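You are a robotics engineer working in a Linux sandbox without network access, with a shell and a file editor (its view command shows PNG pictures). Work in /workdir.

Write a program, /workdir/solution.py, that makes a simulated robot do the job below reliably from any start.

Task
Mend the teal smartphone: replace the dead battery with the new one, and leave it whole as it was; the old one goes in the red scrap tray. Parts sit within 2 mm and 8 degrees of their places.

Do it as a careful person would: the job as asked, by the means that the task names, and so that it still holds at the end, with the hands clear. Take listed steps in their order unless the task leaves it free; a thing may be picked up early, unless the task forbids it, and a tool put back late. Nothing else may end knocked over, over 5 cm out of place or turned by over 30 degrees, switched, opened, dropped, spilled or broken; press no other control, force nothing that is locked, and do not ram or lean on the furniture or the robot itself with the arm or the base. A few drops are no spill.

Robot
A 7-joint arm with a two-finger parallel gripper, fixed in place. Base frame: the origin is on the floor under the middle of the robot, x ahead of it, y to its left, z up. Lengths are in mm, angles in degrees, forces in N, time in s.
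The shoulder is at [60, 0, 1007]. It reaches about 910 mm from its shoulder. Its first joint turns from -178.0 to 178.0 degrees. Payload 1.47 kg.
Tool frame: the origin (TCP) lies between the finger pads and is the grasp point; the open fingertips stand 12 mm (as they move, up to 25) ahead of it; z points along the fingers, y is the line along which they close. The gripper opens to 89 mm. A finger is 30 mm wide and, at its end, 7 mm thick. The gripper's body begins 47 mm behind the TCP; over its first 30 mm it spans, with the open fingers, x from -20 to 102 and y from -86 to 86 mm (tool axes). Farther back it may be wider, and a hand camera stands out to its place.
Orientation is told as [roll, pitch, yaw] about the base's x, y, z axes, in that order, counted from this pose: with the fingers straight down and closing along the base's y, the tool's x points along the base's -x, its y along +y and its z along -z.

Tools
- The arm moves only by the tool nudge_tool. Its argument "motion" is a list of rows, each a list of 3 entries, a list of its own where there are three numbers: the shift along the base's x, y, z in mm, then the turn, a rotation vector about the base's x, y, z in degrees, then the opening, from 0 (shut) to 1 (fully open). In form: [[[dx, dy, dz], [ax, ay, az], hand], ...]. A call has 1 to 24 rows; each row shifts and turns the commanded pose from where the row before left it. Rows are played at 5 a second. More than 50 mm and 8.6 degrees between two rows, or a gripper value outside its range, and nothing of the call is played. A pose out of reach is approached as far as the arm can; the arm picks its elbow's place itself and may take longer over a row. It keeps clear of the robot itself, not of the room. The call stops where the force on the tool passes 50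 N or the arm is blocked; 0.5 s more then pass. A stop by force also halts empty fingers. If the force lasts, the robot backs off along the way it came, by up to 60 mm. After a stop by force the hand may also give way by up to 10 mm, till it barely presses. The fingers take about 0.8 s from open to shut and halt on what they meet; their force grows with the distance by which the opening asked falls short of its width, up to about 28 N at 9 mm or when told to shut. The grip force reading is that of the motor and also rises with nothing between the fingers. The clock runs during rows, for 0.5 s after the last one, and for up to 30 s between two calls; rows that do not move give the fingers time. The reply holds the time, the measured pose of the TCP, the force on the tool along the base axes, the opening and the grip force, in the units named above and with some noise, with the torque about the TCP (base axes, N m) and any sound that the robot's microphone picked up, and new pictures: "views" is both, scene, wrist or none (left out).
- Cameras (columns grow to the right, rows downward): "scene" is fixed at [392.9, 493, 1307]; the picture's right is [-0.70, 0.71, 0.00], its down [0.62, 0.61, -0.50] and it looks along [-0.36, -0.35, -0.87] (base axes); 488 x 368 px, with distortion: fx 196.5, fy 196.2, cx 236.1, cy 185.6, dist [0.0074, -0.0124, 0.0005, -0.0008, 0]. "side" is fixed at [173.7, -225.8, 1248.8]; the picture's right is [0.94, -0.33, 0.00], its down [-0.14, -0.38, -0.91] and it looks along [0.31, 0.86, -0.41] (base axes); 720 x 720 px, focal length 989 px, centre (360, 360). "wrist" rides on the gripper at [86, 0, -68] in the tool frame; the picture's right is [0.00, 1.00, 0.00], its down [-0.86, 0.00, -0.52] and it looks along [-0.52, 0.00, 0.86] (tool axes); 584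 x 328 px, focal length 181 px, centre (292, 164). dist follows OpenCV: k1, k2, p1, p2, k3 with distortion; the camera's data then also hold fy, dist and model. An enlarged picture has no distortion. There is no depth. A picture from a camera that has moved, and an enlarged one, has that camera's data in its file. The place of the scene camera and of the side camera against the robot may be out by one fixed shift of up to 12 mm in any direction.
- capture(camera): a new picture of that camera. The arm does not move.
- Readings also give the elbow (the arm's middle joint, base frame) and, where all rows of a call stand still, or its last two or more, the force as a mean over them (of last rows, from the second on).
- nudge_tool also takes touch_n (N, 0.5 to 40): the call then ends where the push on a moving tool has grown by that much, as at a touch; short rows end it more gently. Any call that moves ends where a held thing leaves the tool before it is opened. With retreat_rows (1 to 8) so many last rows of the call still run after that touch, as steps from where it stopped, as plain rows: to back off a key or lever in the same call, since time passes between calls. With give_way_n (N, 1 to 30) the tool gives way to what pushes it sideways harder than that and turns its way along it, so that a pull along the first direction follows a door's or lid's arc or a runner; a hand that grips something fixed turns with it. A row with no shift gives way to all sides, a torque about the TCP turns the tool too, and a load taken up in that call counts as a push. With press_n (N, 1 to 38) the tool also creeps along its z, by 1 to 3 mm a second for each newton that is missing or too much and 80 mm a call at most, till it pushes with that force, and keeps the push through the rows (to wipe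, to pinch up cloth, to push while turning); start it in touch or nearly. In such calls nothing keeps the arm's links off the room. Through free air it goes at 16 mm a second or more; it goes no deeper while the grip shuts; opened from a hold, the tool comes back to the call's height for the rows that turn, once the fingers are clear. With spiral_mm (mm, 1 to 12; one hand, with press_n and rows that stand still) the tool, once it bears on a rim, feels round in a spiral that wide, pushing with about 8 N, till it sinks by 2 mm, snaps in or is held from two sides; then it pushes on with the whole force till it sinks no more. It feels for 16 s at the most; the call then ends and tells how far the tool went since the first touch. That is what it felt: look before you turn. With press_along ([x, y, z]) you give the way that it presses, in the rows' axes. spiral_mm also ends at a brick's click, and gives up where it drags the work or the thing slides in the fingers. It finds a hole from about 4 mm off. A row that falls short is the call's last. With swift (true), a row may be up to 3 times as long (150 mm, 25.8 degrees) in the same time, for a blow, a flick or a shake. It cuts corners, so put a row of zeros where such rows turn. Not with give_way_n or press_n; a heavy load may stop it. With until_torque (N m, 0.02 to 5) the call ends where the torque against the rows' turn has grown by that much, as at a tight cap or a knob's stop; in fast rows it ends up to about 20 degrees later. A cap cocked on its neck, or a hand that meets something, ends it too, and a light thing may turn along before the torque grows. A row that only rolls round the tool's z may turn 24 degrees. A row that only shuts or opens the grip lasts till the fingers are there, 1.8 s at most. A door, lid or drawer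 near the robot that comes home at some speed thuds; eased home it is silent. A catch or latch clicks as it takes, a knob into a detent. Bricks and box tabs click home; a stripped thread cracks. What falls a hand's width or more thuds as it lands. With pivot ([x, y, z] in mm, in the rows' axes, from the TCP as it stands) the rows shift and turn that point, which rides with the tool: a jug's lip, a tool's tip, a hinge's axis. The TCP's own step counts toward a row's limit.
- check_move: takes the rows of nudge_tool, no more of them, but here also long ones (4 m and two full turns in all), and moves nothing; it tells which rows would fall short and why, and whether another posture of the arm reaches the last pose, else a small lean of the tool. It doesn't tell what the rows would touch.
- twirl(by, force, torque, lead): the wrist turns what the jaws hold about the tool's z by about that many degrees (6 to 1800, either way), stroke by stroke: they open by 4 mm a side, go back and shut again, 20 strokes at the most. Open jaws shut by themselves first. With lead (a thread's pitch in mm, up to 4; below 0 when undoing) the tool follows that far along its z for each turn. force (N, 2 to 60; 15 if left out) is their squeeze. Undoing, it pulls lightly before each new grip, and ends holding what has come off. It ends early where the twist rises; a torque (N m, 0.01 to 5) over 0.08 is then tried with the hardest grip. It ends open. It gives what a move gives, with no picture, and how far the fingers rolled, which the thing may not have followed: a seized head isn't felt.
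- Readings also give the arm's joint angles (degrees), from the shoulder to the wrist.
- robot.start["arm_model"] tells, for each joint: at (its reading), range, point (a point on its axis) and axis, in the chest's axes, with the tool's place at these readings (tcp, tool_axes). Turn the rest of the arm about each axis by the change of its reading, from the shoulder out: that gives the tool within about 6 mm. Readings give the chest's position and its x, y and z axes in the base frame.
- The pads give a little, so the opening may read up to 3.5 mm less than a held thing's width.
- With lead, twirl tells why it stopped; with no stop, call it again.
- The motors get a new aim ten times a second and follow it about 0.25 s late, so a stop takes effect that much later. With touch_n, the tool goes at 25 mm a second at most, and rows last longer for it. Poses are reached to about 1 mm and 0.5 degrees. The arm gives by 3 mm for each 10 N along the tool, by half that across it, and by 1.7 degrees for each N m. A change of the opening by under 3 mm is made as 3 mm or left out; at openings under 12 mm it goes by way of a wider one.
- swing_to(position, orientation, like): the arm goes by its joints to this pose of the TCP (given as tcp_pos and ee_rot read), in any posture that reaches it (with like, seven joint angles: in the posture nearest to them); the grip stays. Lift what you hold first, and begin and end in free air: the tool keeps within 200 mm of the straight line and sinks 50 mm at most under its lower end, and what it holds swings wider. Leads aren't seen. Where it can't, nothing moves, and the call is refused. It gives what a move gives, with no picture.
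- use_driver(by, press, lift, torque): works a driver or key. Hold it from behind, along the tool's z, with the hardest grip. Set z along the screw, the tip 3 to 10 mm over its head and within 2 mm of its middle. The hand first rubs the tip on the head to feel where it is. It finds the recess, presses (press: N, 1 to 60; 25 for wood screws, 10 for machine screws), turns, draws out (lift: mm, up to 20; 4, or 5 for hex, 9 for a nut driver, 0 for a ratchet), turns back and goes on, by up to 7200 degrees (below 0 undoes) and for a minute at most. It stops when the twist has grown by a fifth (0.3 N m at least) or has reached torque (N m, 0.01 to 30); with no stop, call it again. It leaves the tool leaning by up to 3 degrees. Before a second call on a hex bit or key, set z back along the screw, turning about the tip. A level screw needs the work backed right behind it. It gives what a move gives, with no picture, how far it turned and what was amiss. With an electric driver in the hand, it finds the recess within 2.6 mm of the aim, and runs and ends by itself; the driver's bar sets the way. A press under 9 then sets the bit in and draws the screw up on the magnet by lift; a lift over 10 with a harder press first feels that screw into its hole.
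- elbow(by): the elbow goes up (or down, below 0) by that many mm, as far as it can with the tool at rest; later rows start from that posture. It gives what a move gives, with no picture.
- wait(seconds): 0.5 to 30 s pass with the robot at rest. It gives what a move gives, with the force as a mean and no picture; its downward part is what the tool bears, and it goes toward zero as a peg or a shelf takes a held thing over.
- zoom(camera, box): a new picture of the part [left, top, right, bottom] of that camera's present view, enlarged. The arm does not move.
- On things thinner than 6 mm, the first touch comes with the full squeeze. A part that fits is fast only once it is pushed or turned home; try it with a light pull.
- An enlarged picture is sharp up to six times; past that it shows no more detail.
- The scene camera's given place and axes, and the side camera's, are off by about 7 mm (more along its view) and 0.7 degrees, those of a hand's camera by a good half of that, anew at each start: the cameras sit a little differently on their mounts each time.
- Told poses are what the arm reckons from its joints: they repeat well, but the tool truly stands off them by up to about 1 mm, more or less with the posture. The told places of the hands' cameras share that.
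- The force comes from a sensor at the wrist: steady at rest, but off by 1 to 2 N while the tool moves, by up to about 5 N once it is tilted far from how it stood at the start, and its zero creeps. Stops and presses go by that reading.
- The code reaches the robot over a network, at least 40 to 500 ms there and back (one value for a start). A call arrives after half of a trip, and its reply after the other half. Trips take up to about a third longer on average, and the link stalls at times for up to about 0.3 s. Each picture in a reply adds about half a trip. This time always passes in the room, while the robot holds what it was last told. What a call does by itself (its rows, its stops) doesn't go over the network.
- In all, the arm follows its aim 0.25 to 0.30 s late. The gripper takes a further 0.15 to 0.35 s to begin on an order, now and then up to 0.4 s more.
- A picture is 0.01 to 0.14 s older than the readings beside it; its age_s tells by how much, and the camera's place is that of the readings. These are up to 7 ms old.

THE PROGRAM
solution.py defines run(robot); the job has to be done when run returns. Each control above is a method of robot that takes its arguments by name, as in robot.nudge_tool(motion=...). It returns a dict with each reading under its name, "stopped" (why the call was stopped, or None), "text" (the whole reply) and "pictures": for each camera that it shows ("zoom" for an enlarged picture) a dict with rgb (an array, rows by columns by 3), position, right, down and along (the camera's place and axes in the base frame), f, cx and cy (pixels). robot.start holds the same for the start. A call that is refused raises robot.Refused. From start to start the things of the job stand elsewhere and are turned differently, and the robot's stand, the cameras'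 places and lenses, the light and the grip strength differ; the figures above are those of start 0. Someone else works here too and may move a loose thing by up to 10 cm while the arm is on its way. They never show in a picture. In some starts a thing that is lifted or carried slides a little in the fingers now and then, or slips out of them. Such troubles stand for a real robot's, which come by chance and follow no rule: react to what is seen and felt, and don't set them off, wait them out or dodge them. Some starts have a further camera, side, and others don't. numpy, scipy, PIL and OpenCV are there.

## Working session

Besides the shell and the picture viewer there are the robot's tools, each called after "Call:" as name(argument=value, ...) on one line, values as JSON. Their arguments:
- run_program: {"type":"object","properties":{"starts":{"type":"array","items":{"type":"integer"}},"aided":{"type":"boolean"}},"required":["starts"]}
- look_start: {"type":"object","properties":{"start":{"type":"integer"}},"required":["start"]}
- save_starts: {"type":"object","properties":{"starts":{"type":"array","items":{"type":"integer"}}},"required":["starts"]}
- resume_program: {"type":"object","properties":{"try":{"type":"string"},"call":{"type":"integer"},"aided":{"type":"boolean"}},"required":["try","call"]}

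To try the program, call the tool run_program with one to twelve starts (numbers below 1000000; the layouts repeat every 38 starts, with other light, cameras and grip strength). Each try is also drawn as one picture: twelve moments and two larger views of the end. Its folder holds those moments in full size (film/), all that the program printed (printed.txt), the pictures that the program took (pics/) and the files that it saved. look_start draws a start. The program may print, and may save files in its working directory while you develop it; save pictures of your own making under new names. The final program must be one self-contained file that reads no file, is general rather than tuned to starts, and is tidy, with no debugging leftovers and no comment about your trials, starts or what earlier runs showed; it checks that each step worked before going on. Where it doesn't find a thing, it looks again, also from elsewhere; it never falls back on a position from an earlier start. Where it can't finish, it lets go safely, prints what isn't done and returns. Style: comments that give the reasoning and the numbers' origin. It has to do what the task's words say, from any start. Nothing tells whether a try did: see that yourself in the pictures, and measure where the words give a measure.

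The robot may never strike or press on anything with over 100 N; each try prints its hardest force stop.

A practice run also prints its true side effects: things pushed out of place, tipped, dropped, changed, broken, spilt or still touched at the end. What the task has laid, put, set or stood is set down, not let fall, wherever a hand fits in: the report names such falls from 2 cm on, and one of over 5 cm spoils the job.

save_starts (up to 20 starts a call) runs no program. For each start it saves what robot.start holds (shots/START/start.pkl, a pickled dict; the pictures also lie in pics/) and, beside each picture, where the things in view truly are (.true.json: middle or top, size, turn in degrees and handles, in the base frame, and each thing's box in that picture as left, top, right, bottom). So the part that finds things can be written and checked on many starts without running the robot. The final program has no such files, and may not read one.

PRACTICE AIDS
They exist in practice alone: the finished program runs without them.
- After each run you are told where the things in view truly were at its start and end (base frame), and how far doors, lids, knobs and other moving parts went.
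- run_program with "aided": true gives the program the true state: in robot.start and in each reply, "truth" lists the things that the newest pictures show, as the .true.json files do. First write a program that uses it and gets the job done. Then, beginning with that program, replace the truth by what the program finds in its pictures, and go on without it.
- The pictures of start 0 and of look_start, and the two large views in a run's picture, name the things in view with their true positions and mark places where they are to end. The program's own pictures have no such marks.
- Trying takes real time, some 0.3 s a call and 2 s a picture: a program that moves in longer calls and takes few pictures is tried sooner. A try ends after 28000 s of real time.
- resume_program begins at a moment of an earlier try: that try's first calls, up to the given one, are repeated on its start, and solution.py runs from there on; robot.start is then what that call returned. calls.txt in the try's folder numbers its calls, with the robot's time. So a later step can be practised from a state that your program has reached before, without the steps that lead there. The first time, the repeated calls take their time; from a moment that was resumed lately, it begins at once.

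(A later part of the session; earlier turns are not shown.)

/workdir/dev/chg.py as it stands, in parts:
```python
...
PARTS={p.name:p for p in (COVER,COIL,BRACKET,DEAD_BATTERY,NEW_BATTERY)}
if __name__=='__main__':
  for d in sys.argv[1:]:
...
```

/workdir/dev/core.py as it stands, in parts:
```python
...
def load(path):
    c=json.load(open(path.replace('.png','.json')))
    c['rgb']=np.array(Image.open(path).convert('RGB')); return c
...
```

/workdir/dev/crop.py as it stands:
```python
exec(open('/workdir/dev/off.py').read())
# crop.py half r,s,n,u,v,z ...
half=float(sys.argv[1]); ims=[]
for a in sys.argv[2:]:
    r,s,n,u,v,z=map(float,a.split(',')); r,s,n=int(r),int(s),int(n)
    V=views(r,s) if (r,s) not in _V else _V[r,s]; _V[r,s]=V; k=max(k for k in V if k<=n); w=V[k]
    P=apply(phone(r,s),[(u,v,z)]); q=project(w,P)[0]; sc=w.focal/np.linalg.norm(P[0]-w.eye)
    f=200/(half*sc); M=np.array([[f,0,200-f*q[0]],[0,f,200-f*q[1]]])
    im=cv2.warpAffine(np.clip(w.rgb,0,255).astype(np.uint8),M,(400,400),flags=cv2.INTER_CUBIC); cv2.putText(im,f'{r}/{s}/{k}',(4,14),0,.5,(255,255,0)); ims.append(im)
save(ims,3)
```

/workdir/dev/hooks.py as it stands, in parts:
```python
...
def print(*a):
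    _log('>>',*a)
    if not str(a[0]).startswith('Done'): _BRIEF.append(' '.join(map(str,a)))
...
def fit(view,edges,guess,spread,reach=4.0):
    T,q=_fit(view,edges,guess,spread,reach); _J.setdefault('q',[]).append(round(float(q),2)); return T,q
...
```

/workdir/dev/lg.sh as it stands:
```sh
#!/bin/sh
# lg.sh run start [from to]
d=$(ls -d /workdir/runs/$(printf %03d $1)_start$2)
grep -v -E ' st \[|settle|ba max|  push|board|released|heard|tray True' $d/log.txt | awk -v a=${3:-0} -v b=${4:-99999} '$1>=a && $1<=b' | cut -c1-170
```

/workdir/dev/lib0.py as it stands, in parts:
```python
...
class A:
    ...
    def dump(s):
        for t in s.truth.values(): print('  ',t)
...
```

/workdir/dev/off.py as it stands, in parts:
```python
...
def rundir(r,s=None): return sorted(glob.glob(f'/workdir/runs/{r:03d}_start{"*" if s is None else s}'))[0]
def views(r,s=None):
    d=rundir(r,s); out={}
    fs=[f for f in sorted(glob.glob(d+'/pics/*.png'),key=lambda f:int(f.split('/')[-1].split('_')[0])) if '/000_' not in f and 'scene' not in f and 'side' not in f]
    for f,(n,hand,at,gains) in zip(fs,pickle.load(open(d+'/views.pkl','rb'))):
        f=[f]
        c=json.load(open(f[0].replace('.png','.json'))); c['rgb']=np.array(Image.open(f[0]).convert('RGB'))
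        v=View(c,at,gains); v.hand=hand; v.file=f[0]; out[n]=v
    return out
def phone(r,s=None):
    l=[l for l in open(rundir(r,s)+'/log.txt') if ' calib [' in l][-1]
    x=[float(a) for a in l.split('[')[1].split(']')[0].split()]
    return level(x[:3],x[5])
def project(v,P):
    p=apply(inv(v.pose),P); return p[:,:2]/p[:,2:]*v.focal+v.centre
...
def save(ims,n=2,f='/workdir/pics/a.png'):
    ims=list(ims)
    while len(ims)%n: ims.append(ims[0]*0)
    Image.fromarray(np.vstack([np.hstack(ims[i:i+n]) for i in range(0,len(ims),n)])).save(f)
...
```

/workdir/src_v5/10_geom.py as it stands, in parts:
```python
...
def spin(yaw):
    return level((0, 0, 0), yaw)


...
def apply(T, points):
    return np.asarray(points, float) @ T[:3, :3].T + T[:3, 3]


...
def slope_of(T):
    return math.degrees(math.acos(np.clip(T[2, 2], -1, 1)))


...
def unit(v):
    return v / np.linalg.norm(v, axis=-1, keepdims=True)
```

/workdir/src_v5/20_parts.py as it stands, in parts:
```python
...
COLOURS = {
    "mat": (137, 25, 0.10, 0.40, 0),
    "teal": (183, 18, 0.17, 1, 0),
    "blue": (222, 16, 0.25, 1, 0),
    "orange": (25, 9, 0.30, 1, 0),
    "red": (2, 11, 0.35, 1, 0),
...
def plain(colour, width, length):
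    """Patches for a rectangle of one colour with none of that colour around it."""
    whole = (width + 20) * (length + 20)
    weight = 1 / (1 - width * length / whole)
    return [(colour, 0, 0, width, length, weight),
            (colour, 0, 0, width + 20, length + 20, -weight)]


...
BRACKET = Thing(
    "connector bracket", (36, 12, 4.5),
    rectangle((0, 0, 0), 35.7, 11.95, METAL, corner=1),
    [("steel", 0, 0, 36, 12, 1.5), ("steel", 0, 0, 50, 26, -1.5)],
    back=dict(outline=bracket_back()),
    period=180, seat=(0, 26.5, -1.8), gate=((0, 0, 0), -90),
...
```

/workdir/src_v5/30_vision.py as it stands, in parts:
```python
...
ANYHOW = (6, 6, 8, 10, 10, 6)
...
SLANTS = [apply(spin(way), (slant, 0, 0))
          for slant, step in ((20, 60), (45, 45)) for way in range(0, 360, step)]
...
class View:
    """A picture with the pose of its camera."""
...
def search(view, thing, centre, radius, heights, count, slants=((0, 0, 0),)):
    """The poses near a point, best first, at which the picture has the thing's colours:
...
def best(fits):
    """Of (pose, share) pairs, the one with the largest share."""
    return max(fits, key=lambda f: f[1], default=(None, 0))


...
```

```bash
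cd /workdir && sh dev/lg.sh 50 99 | grep -E 'DROP|DRAG|sight|HOLD|>>|straddle|shut' | cut -c1-150
```

```text
   195 #19  sight connector bracket [-38.5  -9.1 -25.5   0.    0.   58.7] q0.80 m0.64  n 208 T[-39, -9, -29] y-121 t0
   210 #24  HOLD connector bracket turn 270 [21. 15.] cost 4.8 slope 15
   225 #29  DRAG from [-45.3 -12.9  -2.7   0.2   0.2  -0.1] to [-71.2 -28.   -2.7] F [-0.3  0.1  0.6]
   228 #30  DRAG end [-72.4 -27.5 -15.    0.2   0.1  -0.1] F [-0.3 -0.7  2.9] True
   228 #30  >> Setback (take out the connector bracket): it is hemmed in
   276 #54  sight connector bracket [-40.5 -58.2 -10.7   0.   -0.   89.7] q0.29 m0.38  n 246 T[-48, -10, -29] y-109 t48
   298 #62  sight connector bracket [-33.5 -28.4   7.7  78.   37.4 143.2] q0.34 m0.26 DOWN n 148 T[-48, -10, -29] y-109 t48
   344 #83  sight connector bracket [-40.4 -53.6  -2.5  -0.   -0.   90.1] q0.31 m0.40  n 314 T[-48, -10, -29] y-109 t48
   376 #97  sight connector bracket none at [243.  49. -34.] n 144 T[-48, -10, -29] y-109 t48
   399 #104 sight connector bracket none at [-249.   38.  -18.] n 144 T[-48, -10, -29] y-109 t48
   427 #114 sight connector bracket none at [-249.  -20.  -18.] n 144 T[-48, -10, -29] y-109 t48
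   448 #120 sight connector bracket [250.    6.  -32.7  44.1 -32.8  93. ] q0.30 m0.34  n 146 T[-48, -10, -29] y-109 t48
   482 #135 sight connector bracket none at [-253. -109.  -18.] n 144 T[-48, -10, -29] y-109 t48
   515 #147 sight connector bracket [-41.2 -56.3 -10.4  -0.   -0.   89.8] q0.29 m0.38  n 161 T[-48, -10, -29] y-109 t48
   546 #158 sight connector bracket none at [-253.  -63.  -18.] n 144 T[-48, -10, -29] y-109 t48
   571 #166 sight connector bracket none at [ 19.  70. -34.] n 144 T[-48, -10, -29] y-109 t48
   599 #176 sight connector bracket none at [-249.    3.  -18.] n 144 T[-48, -10, -29] y-109 t48
   628 #186 sight connector bracket none at [-249.  -90.  -18.] n 144 T[-48, -10, -29] y-109 t48
   663 #198 sight connector bracket none at [-237.  116.   -2.] n 144 T[-48, -10, -29] y-109 t48
   688 #208 sight connector bracket none at [-251.  130.  -18.] n 144 T[-48, -10, -29] y-109 t48
   710 #215 sight connector bracket [ -6.1 -52.    1.3  17.6 -12.8  -0.6] q0.45 m0.40  n 159 T[-48, -10, -29] y-109 t48
   737 #224 sight connector bracket none at [-253.  105.  -18.] n 144 T[-48, -10, -29] y-109 t48
   737 #224 >> Setback (take out the connector bracket): it is not to be seen
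   768 #236 sight connector bracket [ -36.1  -16.5   14.3  102.6  -20.8 -142.4] q0.51 m0.45  n 166 T[-48, -10, -29] y-109 t48
   787 #243 sight connector bracket [-34.  -29.    6.   74.2  31.1 145.1] q0.38 m0.30 DOWN n 148 T[-48, -10, -29] y-109 t48
   835 #261 sight connector bracket [ -6.5 -50.5  -0.6   0.    0.   -0.2] q0.35 m0.41  n 305 T[-48, -10, -29] y-109 t48
   854 #267 sight connector bracket [  9.4  47.7  -3.7 -13.  -46.9   6.7] q0.46 m0.41  n 146 T[-48, -10, -29] y-109 t48
   879 #276 sight connector bracket none at [-247.   64.  -18.] n 144 T[-48, -10, -29] y-109 t48
   898 #282 sight connector bracket [248.   88.3 -31.   69.   -5.9 104. ] q0.28 m0.32  n 147 T[-48, -10, -29] y-109 t48
   921 #289 sight connector bracket none at [-247.    5.  -18.] n 144 T[-48, -10, -29] y-109 t48
   951 #299 sight connector bracket none at [-253. -109.  -18.] n 144 T[-48, -10, -29] y-109 t48
   985 #311 sight connector bracket [ -6.3 -53.1   1.9  19.3   3.1   0.5] q0.41 m0.39  n 164 T[-48, -10, -29] y-109 t48
  1014 #322 sight connector bracket none at [-249.  -90.  -18.] n 144 T[-48, -10, -29] y-109 t48
  1044 #333 sight connector bracket none at [-237.  120.   -2.] n 144 T[-48, -10, -29] y-109 t48
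  1059 #339 sight connector bracket none at [-251.  130.  -18.] n 144 T[-48, -10, -29] y-109 t48
  1082 #348 sight connector bracket none at [-253. -140.  -18.] n 144 T[-48, -10, -29] y-109 t48
  1082 #348 >> Setback (take out the connector bracket): it is not to be seen
  1131 #368 sight connector bracket [10.7 47.2 -5.1  6.3 52.8  3.7] q0.48 m0.42  n 299 T[-48, -10, -29] y-109 t48
  1154 #377 sight connector bracket [-25.  -14.2  -2.   44.4  41.4  83.9] q0.70 m0.54  n 153 T[-48, -10, -29] y-109 t48
  1164 #381 HOLD connector bracket turn 0 [-14.  60.] cost 5.0 slope 6
  1186 #397 straddle [-0.28  0.27  0.9   0.01  0.19  0.02] F [ 0.1 -0.8  0.9]
  1187 #398   shut 37 37.1 [ 0.11 -0.71  0.93]
  1189 #399   shut 0 0.0 [ 0.12 -0.7   1.  ]
  1191 #400   shut 45.0 45.2 [ 0.12 -0.72  1.04]
  1191 #400 >> Setback (take out the connector bracket): the fingers do not close on it
  1230 #420 sight connector bracket [-33.  -70.8 -11.4 -14.6 -23.6   4.7] q0.46 m0.38 DOWN n 232 T[-48, -10, -29] y-109 t48
  1265 #436 sight connector bracket none at [-247.  -10.  -18.] n 144 T[-48, -10, -29] y-109 t48
  1284 #442 sight connector bracket none at [220.  10. -18.] n 144 T[-48, -10, -29] y-109 t48
  1315 #457 sight connector bracket none at [-247. -100.  -18.] n 144 T[-48, -10, -29] y-109 t48
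  1357 #472 sight connector bracket [-40.7 -58.9 -10.3  -0.   -0.   90.6] q0.25 m0.37  n 224 T[-48, -10, -29] y-109 t48
  1382 #481 sight connector bracket none at [ 19.  70. -34.] n 144 T[-48, -10, -29] y-109 t48
  1408 #491 sight connector bracket none at [-249.  -51.  -18.] n 144 T[-48, -10, -29] y-109 t48
  1444 #507 sight connector bracket none at [-249.  -35.  -18.] n 144 T[-48, -10, -29] y-109 t48
  1470 #516 sight connector bracket none at [-249.  -70.  -18.] n 144 T[-48, -10, -29] y-109 t48
  1502 #528 sight connector bracket none at [-237.  116.   -2.] n 144 T[-48, -10, -29] y-109 t48
  1525 #537 sight connector bracket none at [-251.  126.  -18.] n 144 T[-48, -10, -29] y-109 t48
  1543 #543 sight connector bracket none at [-253.   97.  -18.] n 144 T[-48, -10, -29] y-109 t48
  1565 #550 sight connector bracket none at [-253. -140.  -18.] n 144 T[-48, -10, -29] y-109 t48
  1565 #550 >> Setback (take out the connector bracket): it is not to be seen
  1617 #574 sight connector bracket [ -33.3  -68.5  -10.9    0.    -0.  -179.9] q0.43 m0.40 DOWN n 318 T[-48, -10, -29] y-109 t48
  1653 #592 sight connector bracket [ 10.4  47.2  -4.2  -6.  -50.    3.1] q0.39 m0.37  n 218 T[-48, -10, -29] y-109 t48
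  1676 #602 sight connector bracket [ 40.3 -66.5 -28.    0.   -0.   89.9] q0.33 m0.42  n 159 T[-48, -10, -29] y-109 t48
  1707 #615 sight connector bracket [ -33.6  -69.5  -10.9   17.   -21.  -176.2] q0.50 m0.42 DOWN n 251 T[-48, -10, -29] y-109 t48
  1743 #630 sight connector bracket none at [-249.   38.  -18.] n 144 T[-48, -10, -29] y-109 t48
  1768 #639 sight connector bracket none at [243.  57. -34.] n 144 T[-48, -10, -29] y-109 t48
  1785 #645 sight connector bracket none at [220.  41. -18.] n 144 T[-48, -10, -29] y-109 t48
  1806 #652 sight connector bracket none at [-249.  -59.  -18.] n 144 T[-48, -10, -29] y-109 t48
  1844 #666 sight connector bracket [-41.3 -62.7 -22.3  -0.   -0.   90.5] q0.32 m0.41  n 249 T[-48, -10, -29] y-109 t48
  1877 #683 sight connector bracket none at [-255. -111.  -18.] n 144 T[-48, -10, -29] y-109 t48
  1899 #691 sight connector bracket [-13.6  70.6 -24.7  -3.    3.8  89.8] q0.23 m0.18 DOWN n 145 T[-48, -10, -29] y-109 t48
  1925 #701 sight connector bracket none at [-249.    3.  -18.] n 144 T[-48, -10, -29] y-109 t48
  1958 #717 sight connector bracket none at [-249.  -39.  -18.] n 144 T[-48, -10, -29] y-109 t48
  1983 #726 sight connector bracket none at [-249.  -24.  -18.] n 144 T[-48, -10, -29] y-109 t48
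  2008 #736 sight connector bracket none at [-237.  120.   -2.] n 144 T[-48, -10, -29] y-109 t48
  2027 #742 sight connector bracket none at [-253.  128.  -18.] n 144 T[-48, -10, -29] y-109 t48
  2044 #748 sight connector bracket none at [-237.  105.   -2.] n 144 T[-48, -10, -29] y-109 t48
  2061 #754 sight connector bracket none at [-253.  101.  -18.] n 144 T[-48, -10, -29] y-109 t48
  2061 #754 >> Setback (take out the connector bracket): it is not to be seen
  2104 #776 sight connector bracket [-41.4 -66.9 -33.2  -0.   -0.   89.8] q0.39 m0.45  n 247 T[-48, -10, -29] y-109 t48
  2128 #785 sight connector bracket none at [-247.   37.  -18.] n 144 T[-48, -10, -29] y-109 t48
  2146 #791 sight connector bracket none at [241.  59. -34.] n 144 T[-48, -10, -29] y-109 t48
  2163 #797 sight connector bracket [245.   37.  -21.5  -4.2  -1.9  89.3] q0.25 m0.32  n 149 T[-48, -10, -29] y-109 t48
  2186 #804 sight connector bracket none at [-249.   -0.  -18.] n 144 T[-48, -10, -29] y-109 t48
  2229 #822 sight connector bracket [-14.8 -57.9 -14.6  23.7 -35.1  89.5] q0.43 m0.41  n 242 T[-48, -10, -29] y-109 t48
  2262 #838 sight connector bracket none at [-255. -111.  -18.] n 144 T[-48, -10, -29] y-109 t48
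  2285 #847 sight connector bracket [-12.4  69.8 -22.2  -1.3   2.9  89.7] q0.29 m0.24 DOWN n 146 T[-48, -10, -29] y-109 t48
  2311 #857 sight connector bracket none at [-249. -133.  -18.] n 144 T[-48, -10, -29] y-109 t48
  2341 #869 sight connector bracket none at [-249.  -39.  -18.] n 144 T[-48, -10, -29] y-109 t48
  2371 #880 sight connector bracket none at [-237.  120.   -2.] n 144 T[-48, -10, -29] y-109 t48
  2395 #889 sight connector bracket none at [-253.   77.  -18.] n 144 T[-48, -10, -29] y-109 t48
  2419 #896 sight connector bracket none at [-253.   93.  -18.] n 144 T[-48, -10, -29] y-109 t48
  2450 #909 sight connector bracket none at [-253.  128.  -18.] n 144 T[-48, -10, -29] y-109 t48
  2450 #909 >> Setback (take out the connector bracket): it is not to be seen
  2489 #927 sight connector bracket [-15.  -61.9   1.   32.6 -39.1  87.2] q0.40 m0.40  n 246 T[-48, -10, -29] y-109 t48
  2515 #937 sight connector bracket none at [-249.   42.  -18.] n 144 T[-48, -10, -29] y-109 t48
  2540 #946 sight connector bracket [238.5  41.7  -5.   33.9 -35.7 100.8] q0.22 m0.31  n 148 T[-48, -10, -29] y-109 t48
  2557 #952 sight connector bracket none at [241.  55. -34.] n 144 T[-48, -10, -29] y-109 t48
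  2579 #959 sight connector bracket none at [-249.  -59.  -18.] n 144 T[-48, -10, -29] y-109 t48
  2611 #972 sight connector bracket none at [ 14.  60. -34.] n 144 T[-48, -10, -29] y-109 t48
  2647 #985 sight connector bracket [-41.1 -63.3 -22.2  -0.   -0.   89.9] q0.28 m0.39  n 237 T[-48, -10, -29] y-109 t48
  2674 #996 sight connector bracket none at [-253. -113.  -18.] n 144 T[-48, -10, -29] y-109 t48
  2696 #1004sight connector bracket none at [ 27.  70. -34.] n 144 T[-48, -10, -29] y-109 t48
  2722 #1014sight connector bracket none at [-249.    3.  -18.] n 144 T[-48, -10, -29] y-109 t48
  2749 #1024sight connector bracket none at [-249. -133.  -18.] n 144 T[-48, -10, -29] y-109 t48
  2777 #1035sight connector bracket none at [-237.  120.   -2.] n 144 T[-48, -10, -29] y-109 t48
  2795 #1041sight connector bracket none at [-253.  101.  -18.] n 144 T[-48, -10, -29] y-109 t48
  2813 #1047sight connector bracket none at [-253.  128.  -18.] n 144 T[-48, -10, -29] y-109 t48
  2833 #1053sight connector bracket none at [-253.   85.  -18.] n 144 T[-48, -10, -29] y-109 t48
  2833 #1053>> Setback (take out the connector bracket): it is not to be seen
  2833 #1053>> Not done: take out the connector bracket; put the dead battery in the scrap tray; fit the new battery; refit the connector bracket; ref
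  2839 #1054>> Done: stand clear
```

```bash
cd /workdir && sed -i 's|^    l=\[l for l in open(rundir(r,s)+./log.txt.) if . calib \[. in l\]\[-1\]|    ls=[l for l in open(rundir(r,s)+"/log.txt") if " calib [" in l]\n    if not ls: return phone(r-1,s) if glob.glob(f"/workdir/runs/{r-1:03d}_start{s}") else phone(49,s)\n    l=ls[-1]|' dev/off.py && ls runs/050_start99/pics | head -30 | tr '\n' ' '; python3 dev/crop.py 40 50,99,42,-48,-10,-29 50,99,48,-48,-10,-29 50,99,54,-48,-10,-29 50,99,58,-48,-10,-29 50,99,62,-48,-10,-29 50,99,35,-48,-10,-29
```

```text
1004_wrist.json 1004_wrist.png 1006_zoom.json 1006_zoom.png 1009_zoom.json 1009_zoom.png 1013_zoom.json 1013_zoom.png 1017_zoom.json 1017_zoom.png 1026_wrist.json 1026_wrist.png 1029_zoom.json 1029_zoom.png 1033_wrist.json 1033_wrist.png 1035_zoom.json 1035_zoom.png 1038_zoom.json 1038_zoom.png 1042_wrist.json 1042_wrist.png 1044_zoom.json 1044_zoom.png 1049_zoom.json 1049_zoom.png 1053_zoom.json 1053_zoom.png 1058_wrist.json 1058_wrist.png 
```

```bash
cd /workdir && ls runs/050_start99/pics/*.png | sed 's|.*/||' | sort -n | head -24 | tr '\n' ' '; python3 - <<'EOF'
import pickle
print([v[0] for v in pickle.load(open('/workdir/runs/050_start99/views.pkl','rb'))][:24])
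EOF
```

```text
143_wrist.png 152_wrist.png 154_wrist.png 157_wrist.png 160_zoom.png 163_wrist.png 166_zoom.png 171_zoom.png 172_wrist.png 190_wrist.png 194_wrist.png 196_wrist.png 198_zoom.png 202_zoom.png 207_zoom.png 208_wrist.png 213_zoom.png 216_zoom.png 226_wrist.png 228_zoom.png 232_zoom.png 235_zoom.png 240_zoom.png 250_wrist.png [7, 9, 12, 14, 17, 19, 23, 24, 40, 43, 45, 47, 50, 54, 55, 59, 62, 71, 73, 76, 79, 83, 92, 94]
```

```bash
cd /workdir && python3 - <<'EOF'
s=open('/workdir/dev/off.py').read()
s=s.replace("    for f,(n,hand,at,gains) in zip(fs,pickle.load(open(d+'/views.pkl','rb'))):","    vs=pickle.load(open(d+'/views.pkl','rb')); fs=fs[len(fs)-len(vs):] if len(fs)==len(vs)+1 else fs\n    for f,(n,hand,at,gains) in zip(fs,vs):")
open('/workdir/dev/off.py','w').write(s)
EOF
python3 dev/crop.py 40 50,99,47,-48,-10,-29 50,99,50,-48,-10,-29 50,99,54,-48,-10,-29 50,99,59,-48,-10,-29 50,99,62,-48,-10,-29 50,99,43,-48,-10,-29
```

```text
(no output)
```

View /workdir/pics/a.png

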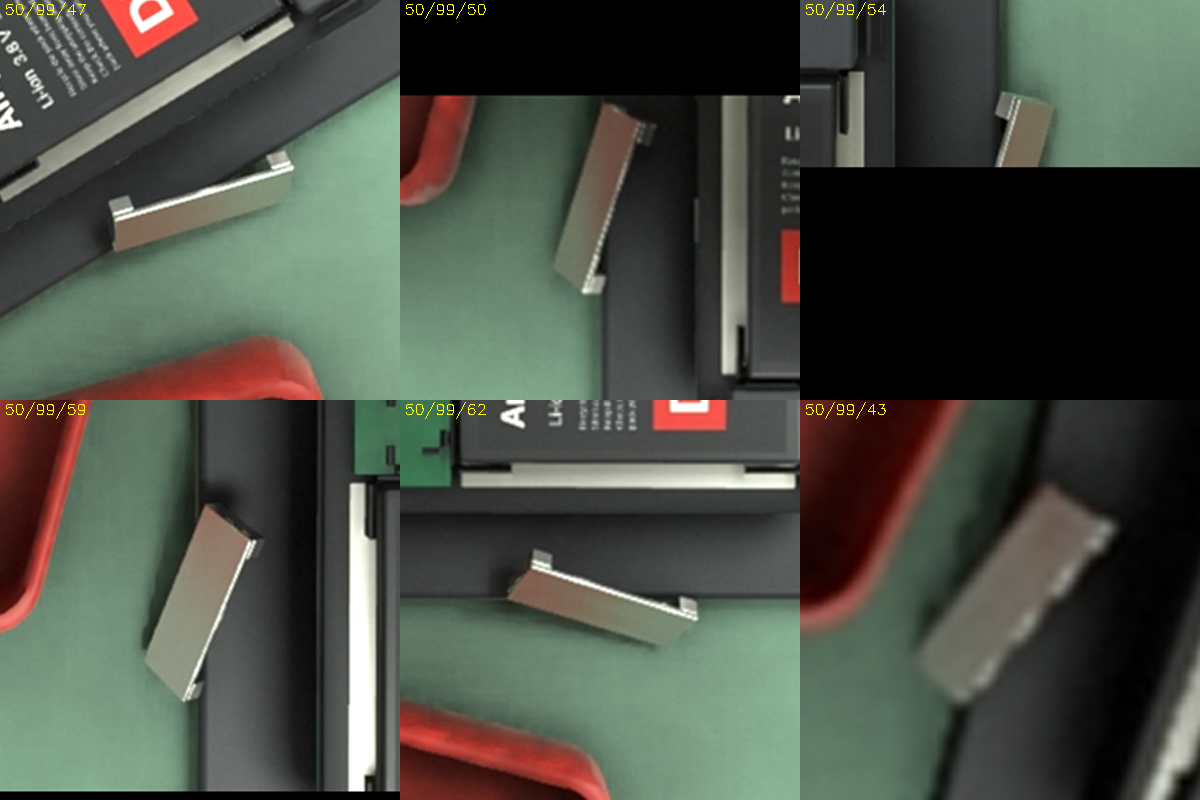

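```bash
cd /workdir && sh dev/lg.sh 44 59 | grep -E 'sight conn|>>' | cut -c1-140 | sed -n 5,22p; cat > dev/sl.py <<'EOF'
exec(open('/workdir/dev/off.py').read())
import re
def cases(r,s,t0=0,limit=10):
    """close views in which the bracket's true place is well inside the picture"""
    V=views(r,s); P=phone(r,s); out=[]
    L=[(int(re.search(r'#(\d+)',l)[1]),l) for l in open(rundir(r,s)+'/log.txt') if 'sight conn' in l and 'T[' in l]
    for n,v in V.items():
        if n<t0 or 'zoom' not in v.file: continue
        nx=[l for k,l in L if k>=n]
        if not nx: continue
        t=np.array([float(x) for x in nx[0].split('T[')[1].split(']')[0].split(',')]); tilt=int(nx[0].split(' t')[-1])
        q=project(v,apply(P,[t]))[0]; m=22*v.focal/np.linalg.norm(apply(P,t)-v.eye)
        if m<q[0]<584-m and m<q[1]<328-m and m>35: out.append((r,s,n,v,P,t,tilt))
    return out[:limit]
if __name__=='__main__':
    C=cases(50,99,44,8)+cases(45,25,130,8)+[c for c in cases(44,59,0,40) if c[-1]>30][:8]+cases(45,5,120,6)+cases(45,59,160,6)
    pickle.dump([(r,s,n,v.__dict__,P,t,k) for r,s,n,v,P,t,k in C],open('/tmp/sl.pkl','wb'))
    ims=[]
    for r,s,n,w,P,t,k in C:
        p=apply(P,[t]); q=project(w,p)[0]; sc=w.focal/np.linalg.norm(p[0]-w.eye); f=100/(28*sc)
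        im=cv2.warpAffine(np.clip(w.rgb,0,255).astype(np.uint8),np.array([[f,0,100-f*q[0]],[0,f,100-f*q[1]]]),(200,200),flags=cv2.INTER_CUBIC)
        cv2.putText(im,f'{r}/{s}/{n} t{k}',(4,14),0,.45,(255,255,0)); ims.append(im)
    save(ims,7); print(len(C))
EOF
python3 dev/sl.py
```

```text
   176 #109 >> Done: take out the coil plate
   221 #139 >> Setback (take out the connector bracket): it slipped out of the fingers
   245 #153 sight connector bracket [-11.   32.5   0.1   0.   -0.   -8.6] q0.74 m0.61  n 197 T[-12, 33, -2] y-7 t5
   266 #164 >> Setback (take out the connector bracket): the fingers do not close on it
   295 #181 sight connector bracket [-15.3  68.8 -16.8   4.4 -41.6  -2.9] q0.39 m0.39  n 146 T[-35, 36, -16] y0 t51
   319 #191 sight connector bracket none at [-16.  74. -35.] n 144 T[-35, 36, -16] y0 t51
   338 #197 sight connector bracket [ 15.  -66.8   2.  -36.7  41.2  85.3] q0.33 m0.26 DOWN n 146 T[-35, 36, -16] y0 t51
   373 #209 sight connector bracket [-201.2 -114.7  -30.4  -17.3  -32.9   -3.9] q0.53 m0.46  n 278 T[-35, 36, -16] y0 t51
   397 #217 sight connector bracket [  8.6  47.6  -7.9  -9.7 -45.3   4. ] q0.44 m0.41  n 147 T[-35, 36, -16] y0 t51
   423 #226 sight connector bracket none at [-257.   81.   -2.] n 144 T[-35, 36, -16] y0 t51
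   447 #235 sight connector bracket none at [-249.    3.  -19.] n 144 T[-35, 36, -16] y0 t51
   474 #243 sight connector bracket none at [-249.  -28.  -19.] n 144 T[-35, 36, -16] y0 t51
   499 #251 sight connector bracket [-259.9  -22.6   19.8   37.1   39.    83.7] q0.54 m0.44  n 145 T[-35, 36, -16] y0 t51
   535 #271 >> Setback (take out the connector bracket): the fingers do not close on it
   583 #293 sight connector bracket none at [-260.  -23.   20.] n 216 T[-35, 36, -16] y0 t51
   611 #304 sight connector bracket [ 10.8  48.4  -1.9  -2.3 -45.5   3.3] q0.43 m0.39  n 147 T[-35, 36, -16] y0 t51
   628 #310 sight connector bracket none at [ 35.  82. -35.] n 144 T[-35, 36, -16] y0 t51
   654 #319 sight connector bracket none at [-43.  31.  -2.] n 216 T[-35, 36, -16] y0 t51
36
```

View /workdir/pics/a.png

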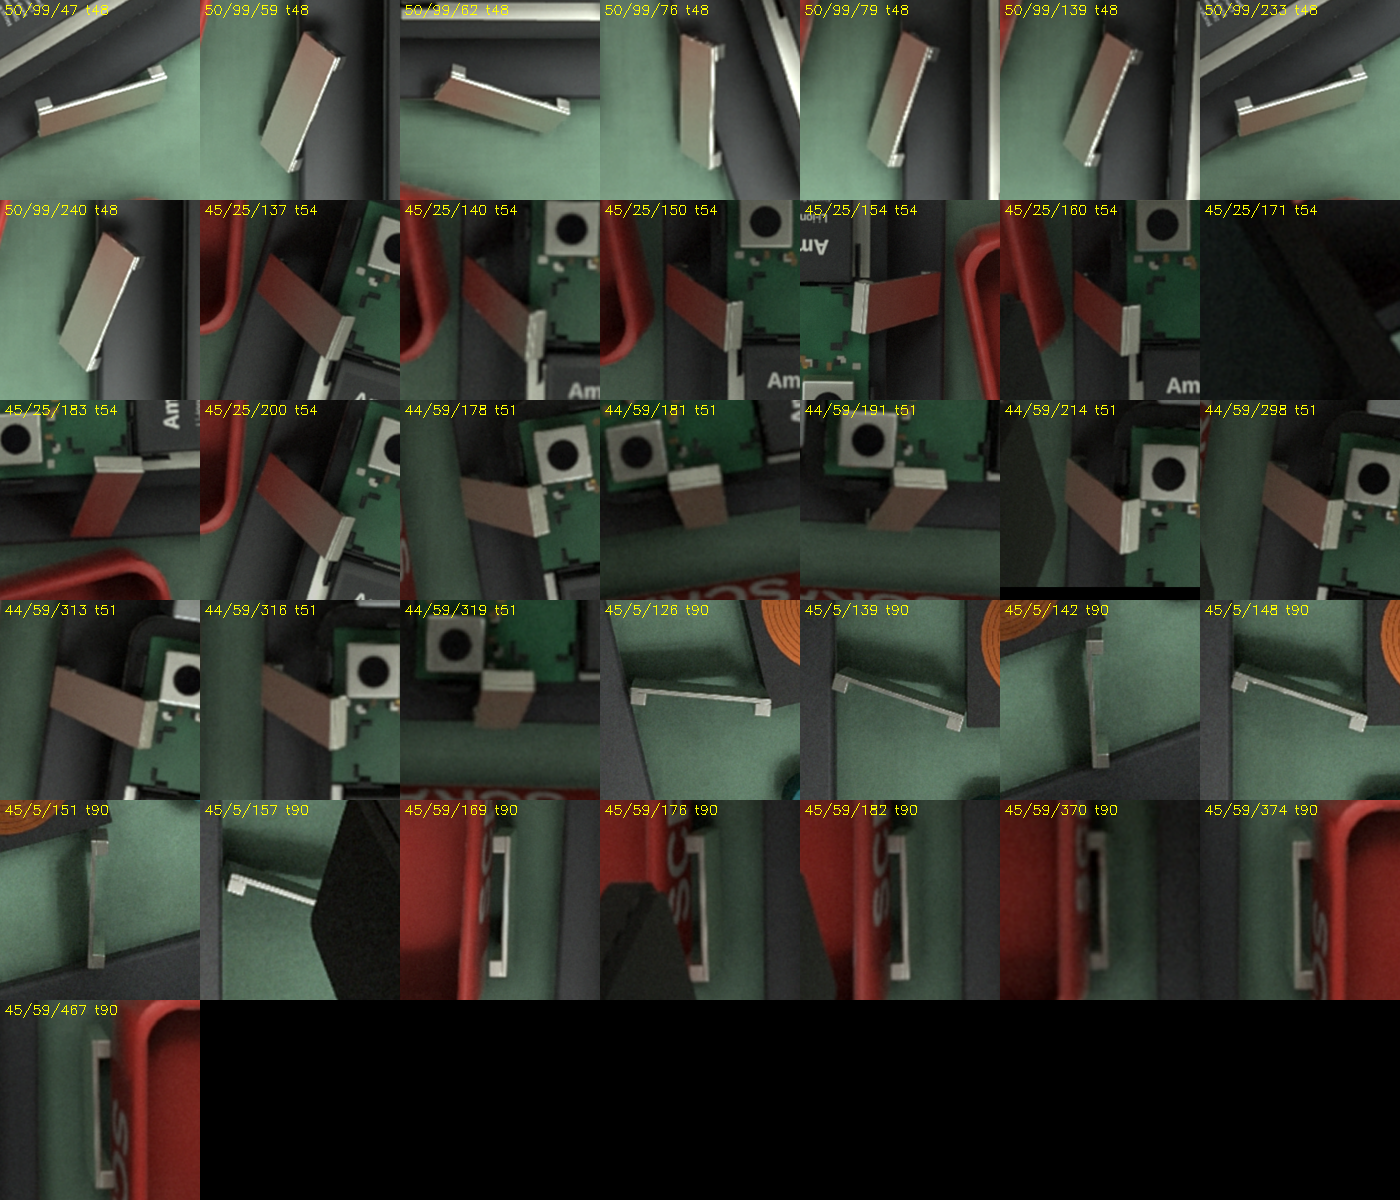

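```bash
cd /workdir && cat > dev/sl2.py <<'EOF'
exec(open('/workdir/dev/off.py').read())
from multiprocessing import Pool
C=pickle.load(open('/tmp/sl.pkl','rb'))
COLOURS['warm']=(40,62,0.16,1,55)
A=replace(BRACKET,patches=plain('steel',36,12)[:0]+[(c,0,0,w,l,k) for c in ('steel','warm') for w,l,k in ((36,12,1.5),(50,26,-1.5))])
B=replace(BRACKET,patches=[(c,0,0,w,l,k) for c in ('warm',) for w,l,k in ((36,12,1.5),(50,26,-1.5))])
D=replace(BRACKET,patches=[(c,0,0,w,l,k) for c in ('steel','warm') for w,l,k in ((36,12,2.2),(42,18,-2.2))])
def one(c):
    r,s,n,d,P,t,k=c; v=View.__new__(View); v.__dict__=d; out=f'{r}/{s}/{n:<4} t{k} '
    centre=apply(P,t+(6,-5,0)); heights=P[2,3]-39+np.array([12,24,35])
    for look in (BRACKET,A,B,D):
        g=search(v,look,centre,45,heights,1,SLANTS)[:12]
        f=[fit(v,BRACKET.edges,T@spin(turn),ANYHOW,6) for T in g for turn in (0,90)]
        def near(T):
            p=apply(P,t)-v.eye; q=T[:3,3]-v.eye
            return np.linalg.norm(np.cross(unit(p),q))<5
        good=[x for x in f if near(x[0])]; bad=[x for x in f if not near(x[0])]
        T,q=best(good)
        out+='| %2d %.2f s%2.0f dz%3.0f / %.2f '%(len(good),q,slope_of(T) if q else 0,T[2,3]-apply(P,t)[2] if q else 0,best(bad)[1])
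    return out
if __name__=='__main__':
    with Pool(4) as p: print('\n'.join(p.map(one,C)))
EOF
nproc; time python3 dev/sl2.py
```

```text
2
50/99/47   t48 |  0 0.00 s 0 dz  0 / 0.53 |  4 0.84 s46 dz  5 / 0.50 |  2 0.82 s43 dz -8 / 0.50 |  6 0.84 s46 dz  5 / 0.63 
50/99/59   t48 |  0 0.00 s 0 dz  0 / 0.29 | 15 0.92 s48 dz  7 / 0.29 | 11 0.92 s47 dz  5 / 0.66 | 15 0.92 s49 dz  9 / 0.66 
50/99/62   t48 |  0 0.00 s 0 dz  0 / 0.53 | 10 0.84 s44 dz  2 / 0.50 | 15 0.82 s59 dz  5 / 0.66 | 15 0.79 s46 dz  7 / 0.58 
50/99/76   t48 |  0 0.00 s 0 dz  0 / 0.50 | 17 1.00 s47 dz  9 / 0.50 |  2 0.84 s45 dz -2 / 1.00 | 22 1.00 s47 dz  9 / 0.29 
50/99/79   t48 |  0 0.00 s 0 dz  0 / 0.50 | 22 0.95 s46 dz  7 / 0.05 |  7 0.95 s46 dz  7 / 0.76 | 22 0.95 s46 dz  7 / 0.03 
50/99/139  t48 |  0 0.00 s 0 dz  0 / 0.71 | 20 0.97 s45 dz  3 / 0.21 |  8 0.97 s45 dz  3 / 1.00 | 20 0.95 s46 dz  6 / 0.21 
50/99/233  t48 |  0 0.00 s 0 dz  0 / 0.42 |  6 0.84 s45 dz  4 / 0.61 |  2 0.76 s43 dz -9 / 0.55 | 10 0.84 s45 dz  4 / 0.61 
50/99/240  t48 |  0 0.00 s 0 dz  0 / 0.32 | 20 0.95 s49 dz 10 / 0.21 | 11 0.92 s46 dz  5 / 0.61 | 20 0.95 s49 dz 10 / 0.37 
45/25/137  t54 |  0 0.00 s 0 dz  0 / 0.87 | 14 0.89 s48 dz  5 / 0.82 | 15 0.89 s48 dz  4 / 0.82 | 16 0.89 s50 dz  9 / 0.82 
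45/25/140  t54 |  0 0.00 s 0 dz  0 / 0.76 | 11 0.89 s48 dz  7 / 0.92 | 10 0.84 s44 dz -6 / 0.92 | 15 0.89 s48 dz  7 / 0.97 
45/25/150  t54 |  0 0.00 s 0 dz  0 / 0.82 | 15 0.84 s45 dz -2 / 0.84 | 12 0.84 s48 dz  9 / 0.84 | 16 0.84 s45 dz -2 / 0.84 
45/25/154  t54 |  0 0.00 s 0 dz  0 / 0.74 |  8 0.89 s46 dz  3 / 0.84 |  3 0.89 s46 dz  3 / 0.84 | 10 0.89 s47 dz  7 / 0.84 
45/25/160  t54 |  0 0.00 s 0 dz  0 / 0.68 |  8 0.84 s48 dz 10 / 0.82 |  4 0.84 s48 dz 10 / 0.82 |  8 0.87 s48 dz  9 / 0.82 
45/25/171  t54 |  0 0.00 s 0 dz  0 / 0.79 |  0 0.00 s 0 dz  0 / 0.79 |  0 0.00 s 0 dz  0 / 0.79 |  0 0.00 s 0 dz  0 / 0.79 
45/25/183  t54 |  0 0.00 s 0 dz  0 / 0.82 | 18 0.87 s48 dz  8 / 0.82 | 10 0.87 s48 dz  8 / 0.82 | 17 0.87 s48 dz  8 / 0.82 
45/25/200  t54 |  0 0.00 s 0 dz  0 / 0.87 | 13 0.87 s47 dz  4 / 0.82 | 14 0.87 s47 dz  4 / 0.82 | 16 0.87 s49 dz  9 / 0.82 
44/59/178  t51 |  0 0.00 s 0 dz  0 / 0.82 |  5 0.84 s46 dz 10 / 0.89 | 10 0.84 s46 dz  9 / 0.89 |  8 0.84 s46 dz 10 / 0.89 
44/59/181  t51 |  0 0.00 s 0 dz  0 / 0.95 |  7 0.92 s46 dz 12 / 0.95 |  7 0.92 s45 dz  7 / 0.74 |  6 0.92 s46 dz 12 / 0.95 
44/59/191  t51 |  0 0.00 s 0 dz  0 / 0.95 |  2 0.74 s46 dz 11 / 0.95 |  7 0.71 s44 dz  4 / 0.84 |  2 0.74 s46 dz 11 / 0.89 
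44/59/214  t51 |  0 0.00 s 0 dz  0 / 0.97 |  4 0.79 s46 dz 10 / 0.97 | 14 0.79 s46 dz  7 / 0.53 |  1 0.79 s47 dz 12 / 0.82 
44/59/298  t51 |  0 0.00 s 0 dz  0 / 0.82 |  7 0.84 s46 dz 10 / 0.82 |  9 0.84 s46 dz  7 / 0.87 |  6 0.84 s46 dz 10 / 0.82 
44/59/313  t51 |  0 0.00 s 0 dz  0 / 0.97 | 12 0.95 s46 dz  7 / 0.87 | 19 0.95 s45 dz  4 / 0.71 |  9 0.95 s46 dz  7 / 0.92 
44/59/316  t51 |  0 0.00 s 0 dz  0 / 0.97 |  2 0.84 s46 dz  9 / 0.97 |  9 0.87 s46 dz  8 / 0.87 |  5 0.84 s46 dz  9 / 0.97 
44/59/319  t51 |  0 0.00 s 0 dz  0 / 0.79 |  5 0.84 s45 dz 10 / 0.84 |  8 0.74 s44 dz  4 / 0.89 |  3 0.84 s45 dz 10 / 0.89 
45/5/126  t90 |  0 0.00 s 0 dz  0 / 0.24 |  0 0.00 s 0 dz  0 / 0.32 |  0 0.00 s 0 dz  0 / 0.29 |  0 0.00 s 0 dz  0 / 0.34 
45/5/139  t90 |  2 0.74 s75 dz 24 / 0.61 |  0 0.00 s 0 dz  0 / 0.29 |  0 0.00 s 0 dz  0 / 0.29 |  0 0.00 s 0 dz  0 / 0.29 
45/5/142  t90 |  0 0.00 s 0 dz  0 / 0.00 |  0 0.00 s 0 dz  0 / 0.26 |  0 0.00 s 0 dz  0 / 0.26 |  0 0.00 s 0 dz  0 / 0.24 
45/5/148  t90 |  0 0.00 s 0 dz  0 / 0.37 |  0 0.00 s 0 dz  0 / 0.29 |  0 0.00 s 0 dz  0 / 0.29 |  0 0.00 s 0 dz  0 / 0.39 
45/5/151  t90 |  0 0.00 s 0 dz  0 / 0.61 |  0 0.00 s 0 dz  0 / 0.24 |  0 0.00 s 0 dz  0 / 0.24 |  0 0.00 s 0 dz  0 / 0.24 
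45/5/157  t90 |  0 0.00 s 0 dz  0 / 0.39 |  0 0.00 s 0 dz  0 / 0.47 |  0 0.00 s 0 dz  0 / 0.53 |  0 0.00 s 0 dz  0 / 0.42 
45/59/169  t90 |  0 0.00 s 0 dz  0 / 0.55 |  0 0.00 s 0 dz  0 / 0.39 |  0 0.00 s 0 dz  0 / 0.63 |  0 0.00 s 0 dz  0 / 0.63 
45/59/176  t90 |  0 0.00 s 0 dz  0 / 0.74 |  0 0.00 s 0 dz  0 / 0.37 |  0 0.00 s 0 dz  0 / 0.37 |  0 0.00 s 0 dz  0 / 0.34 
45/59/182  t90 |  0 0.00 s 0 dz  0 / 0.74 |  0 0.00 s 0 dz  0 / 0.61 |  0 0.00 s 0 dz  0 / 0.68 |  0 0.00 s 0 dz  0 / 0.68 
45/59/370  t90 |  0 0.00 s 0 dz  0 / 0.74 |  0 0.00 s 0 dz  0 / 0.82 |  0 0.00 s 0 dz  0 / 0.82 |  0 0.00 s 0 dz  0 / 0.79 
45/59/374  t90 |  2 0.63 s70 dz -1 / 0.58 |  0 0.00 s 0 dz  0 / 0.76 |  0 0.00 s 0 dz  0 / 0.76 |  0 0.00 s 0 dz  0 / 0.84 
45/59/467  t90 |  0 0.00 s 0 dz  0 / 0.55 |  0 0.00 s 0 dz  0 / 0.74 |  0 0.00 s 0 dz  0 / 0.74 |  0 0.00 s 0 dz  0 / 0.84 
real	1m52.519s
user	2m52.635s
sys	0m49.941s
```

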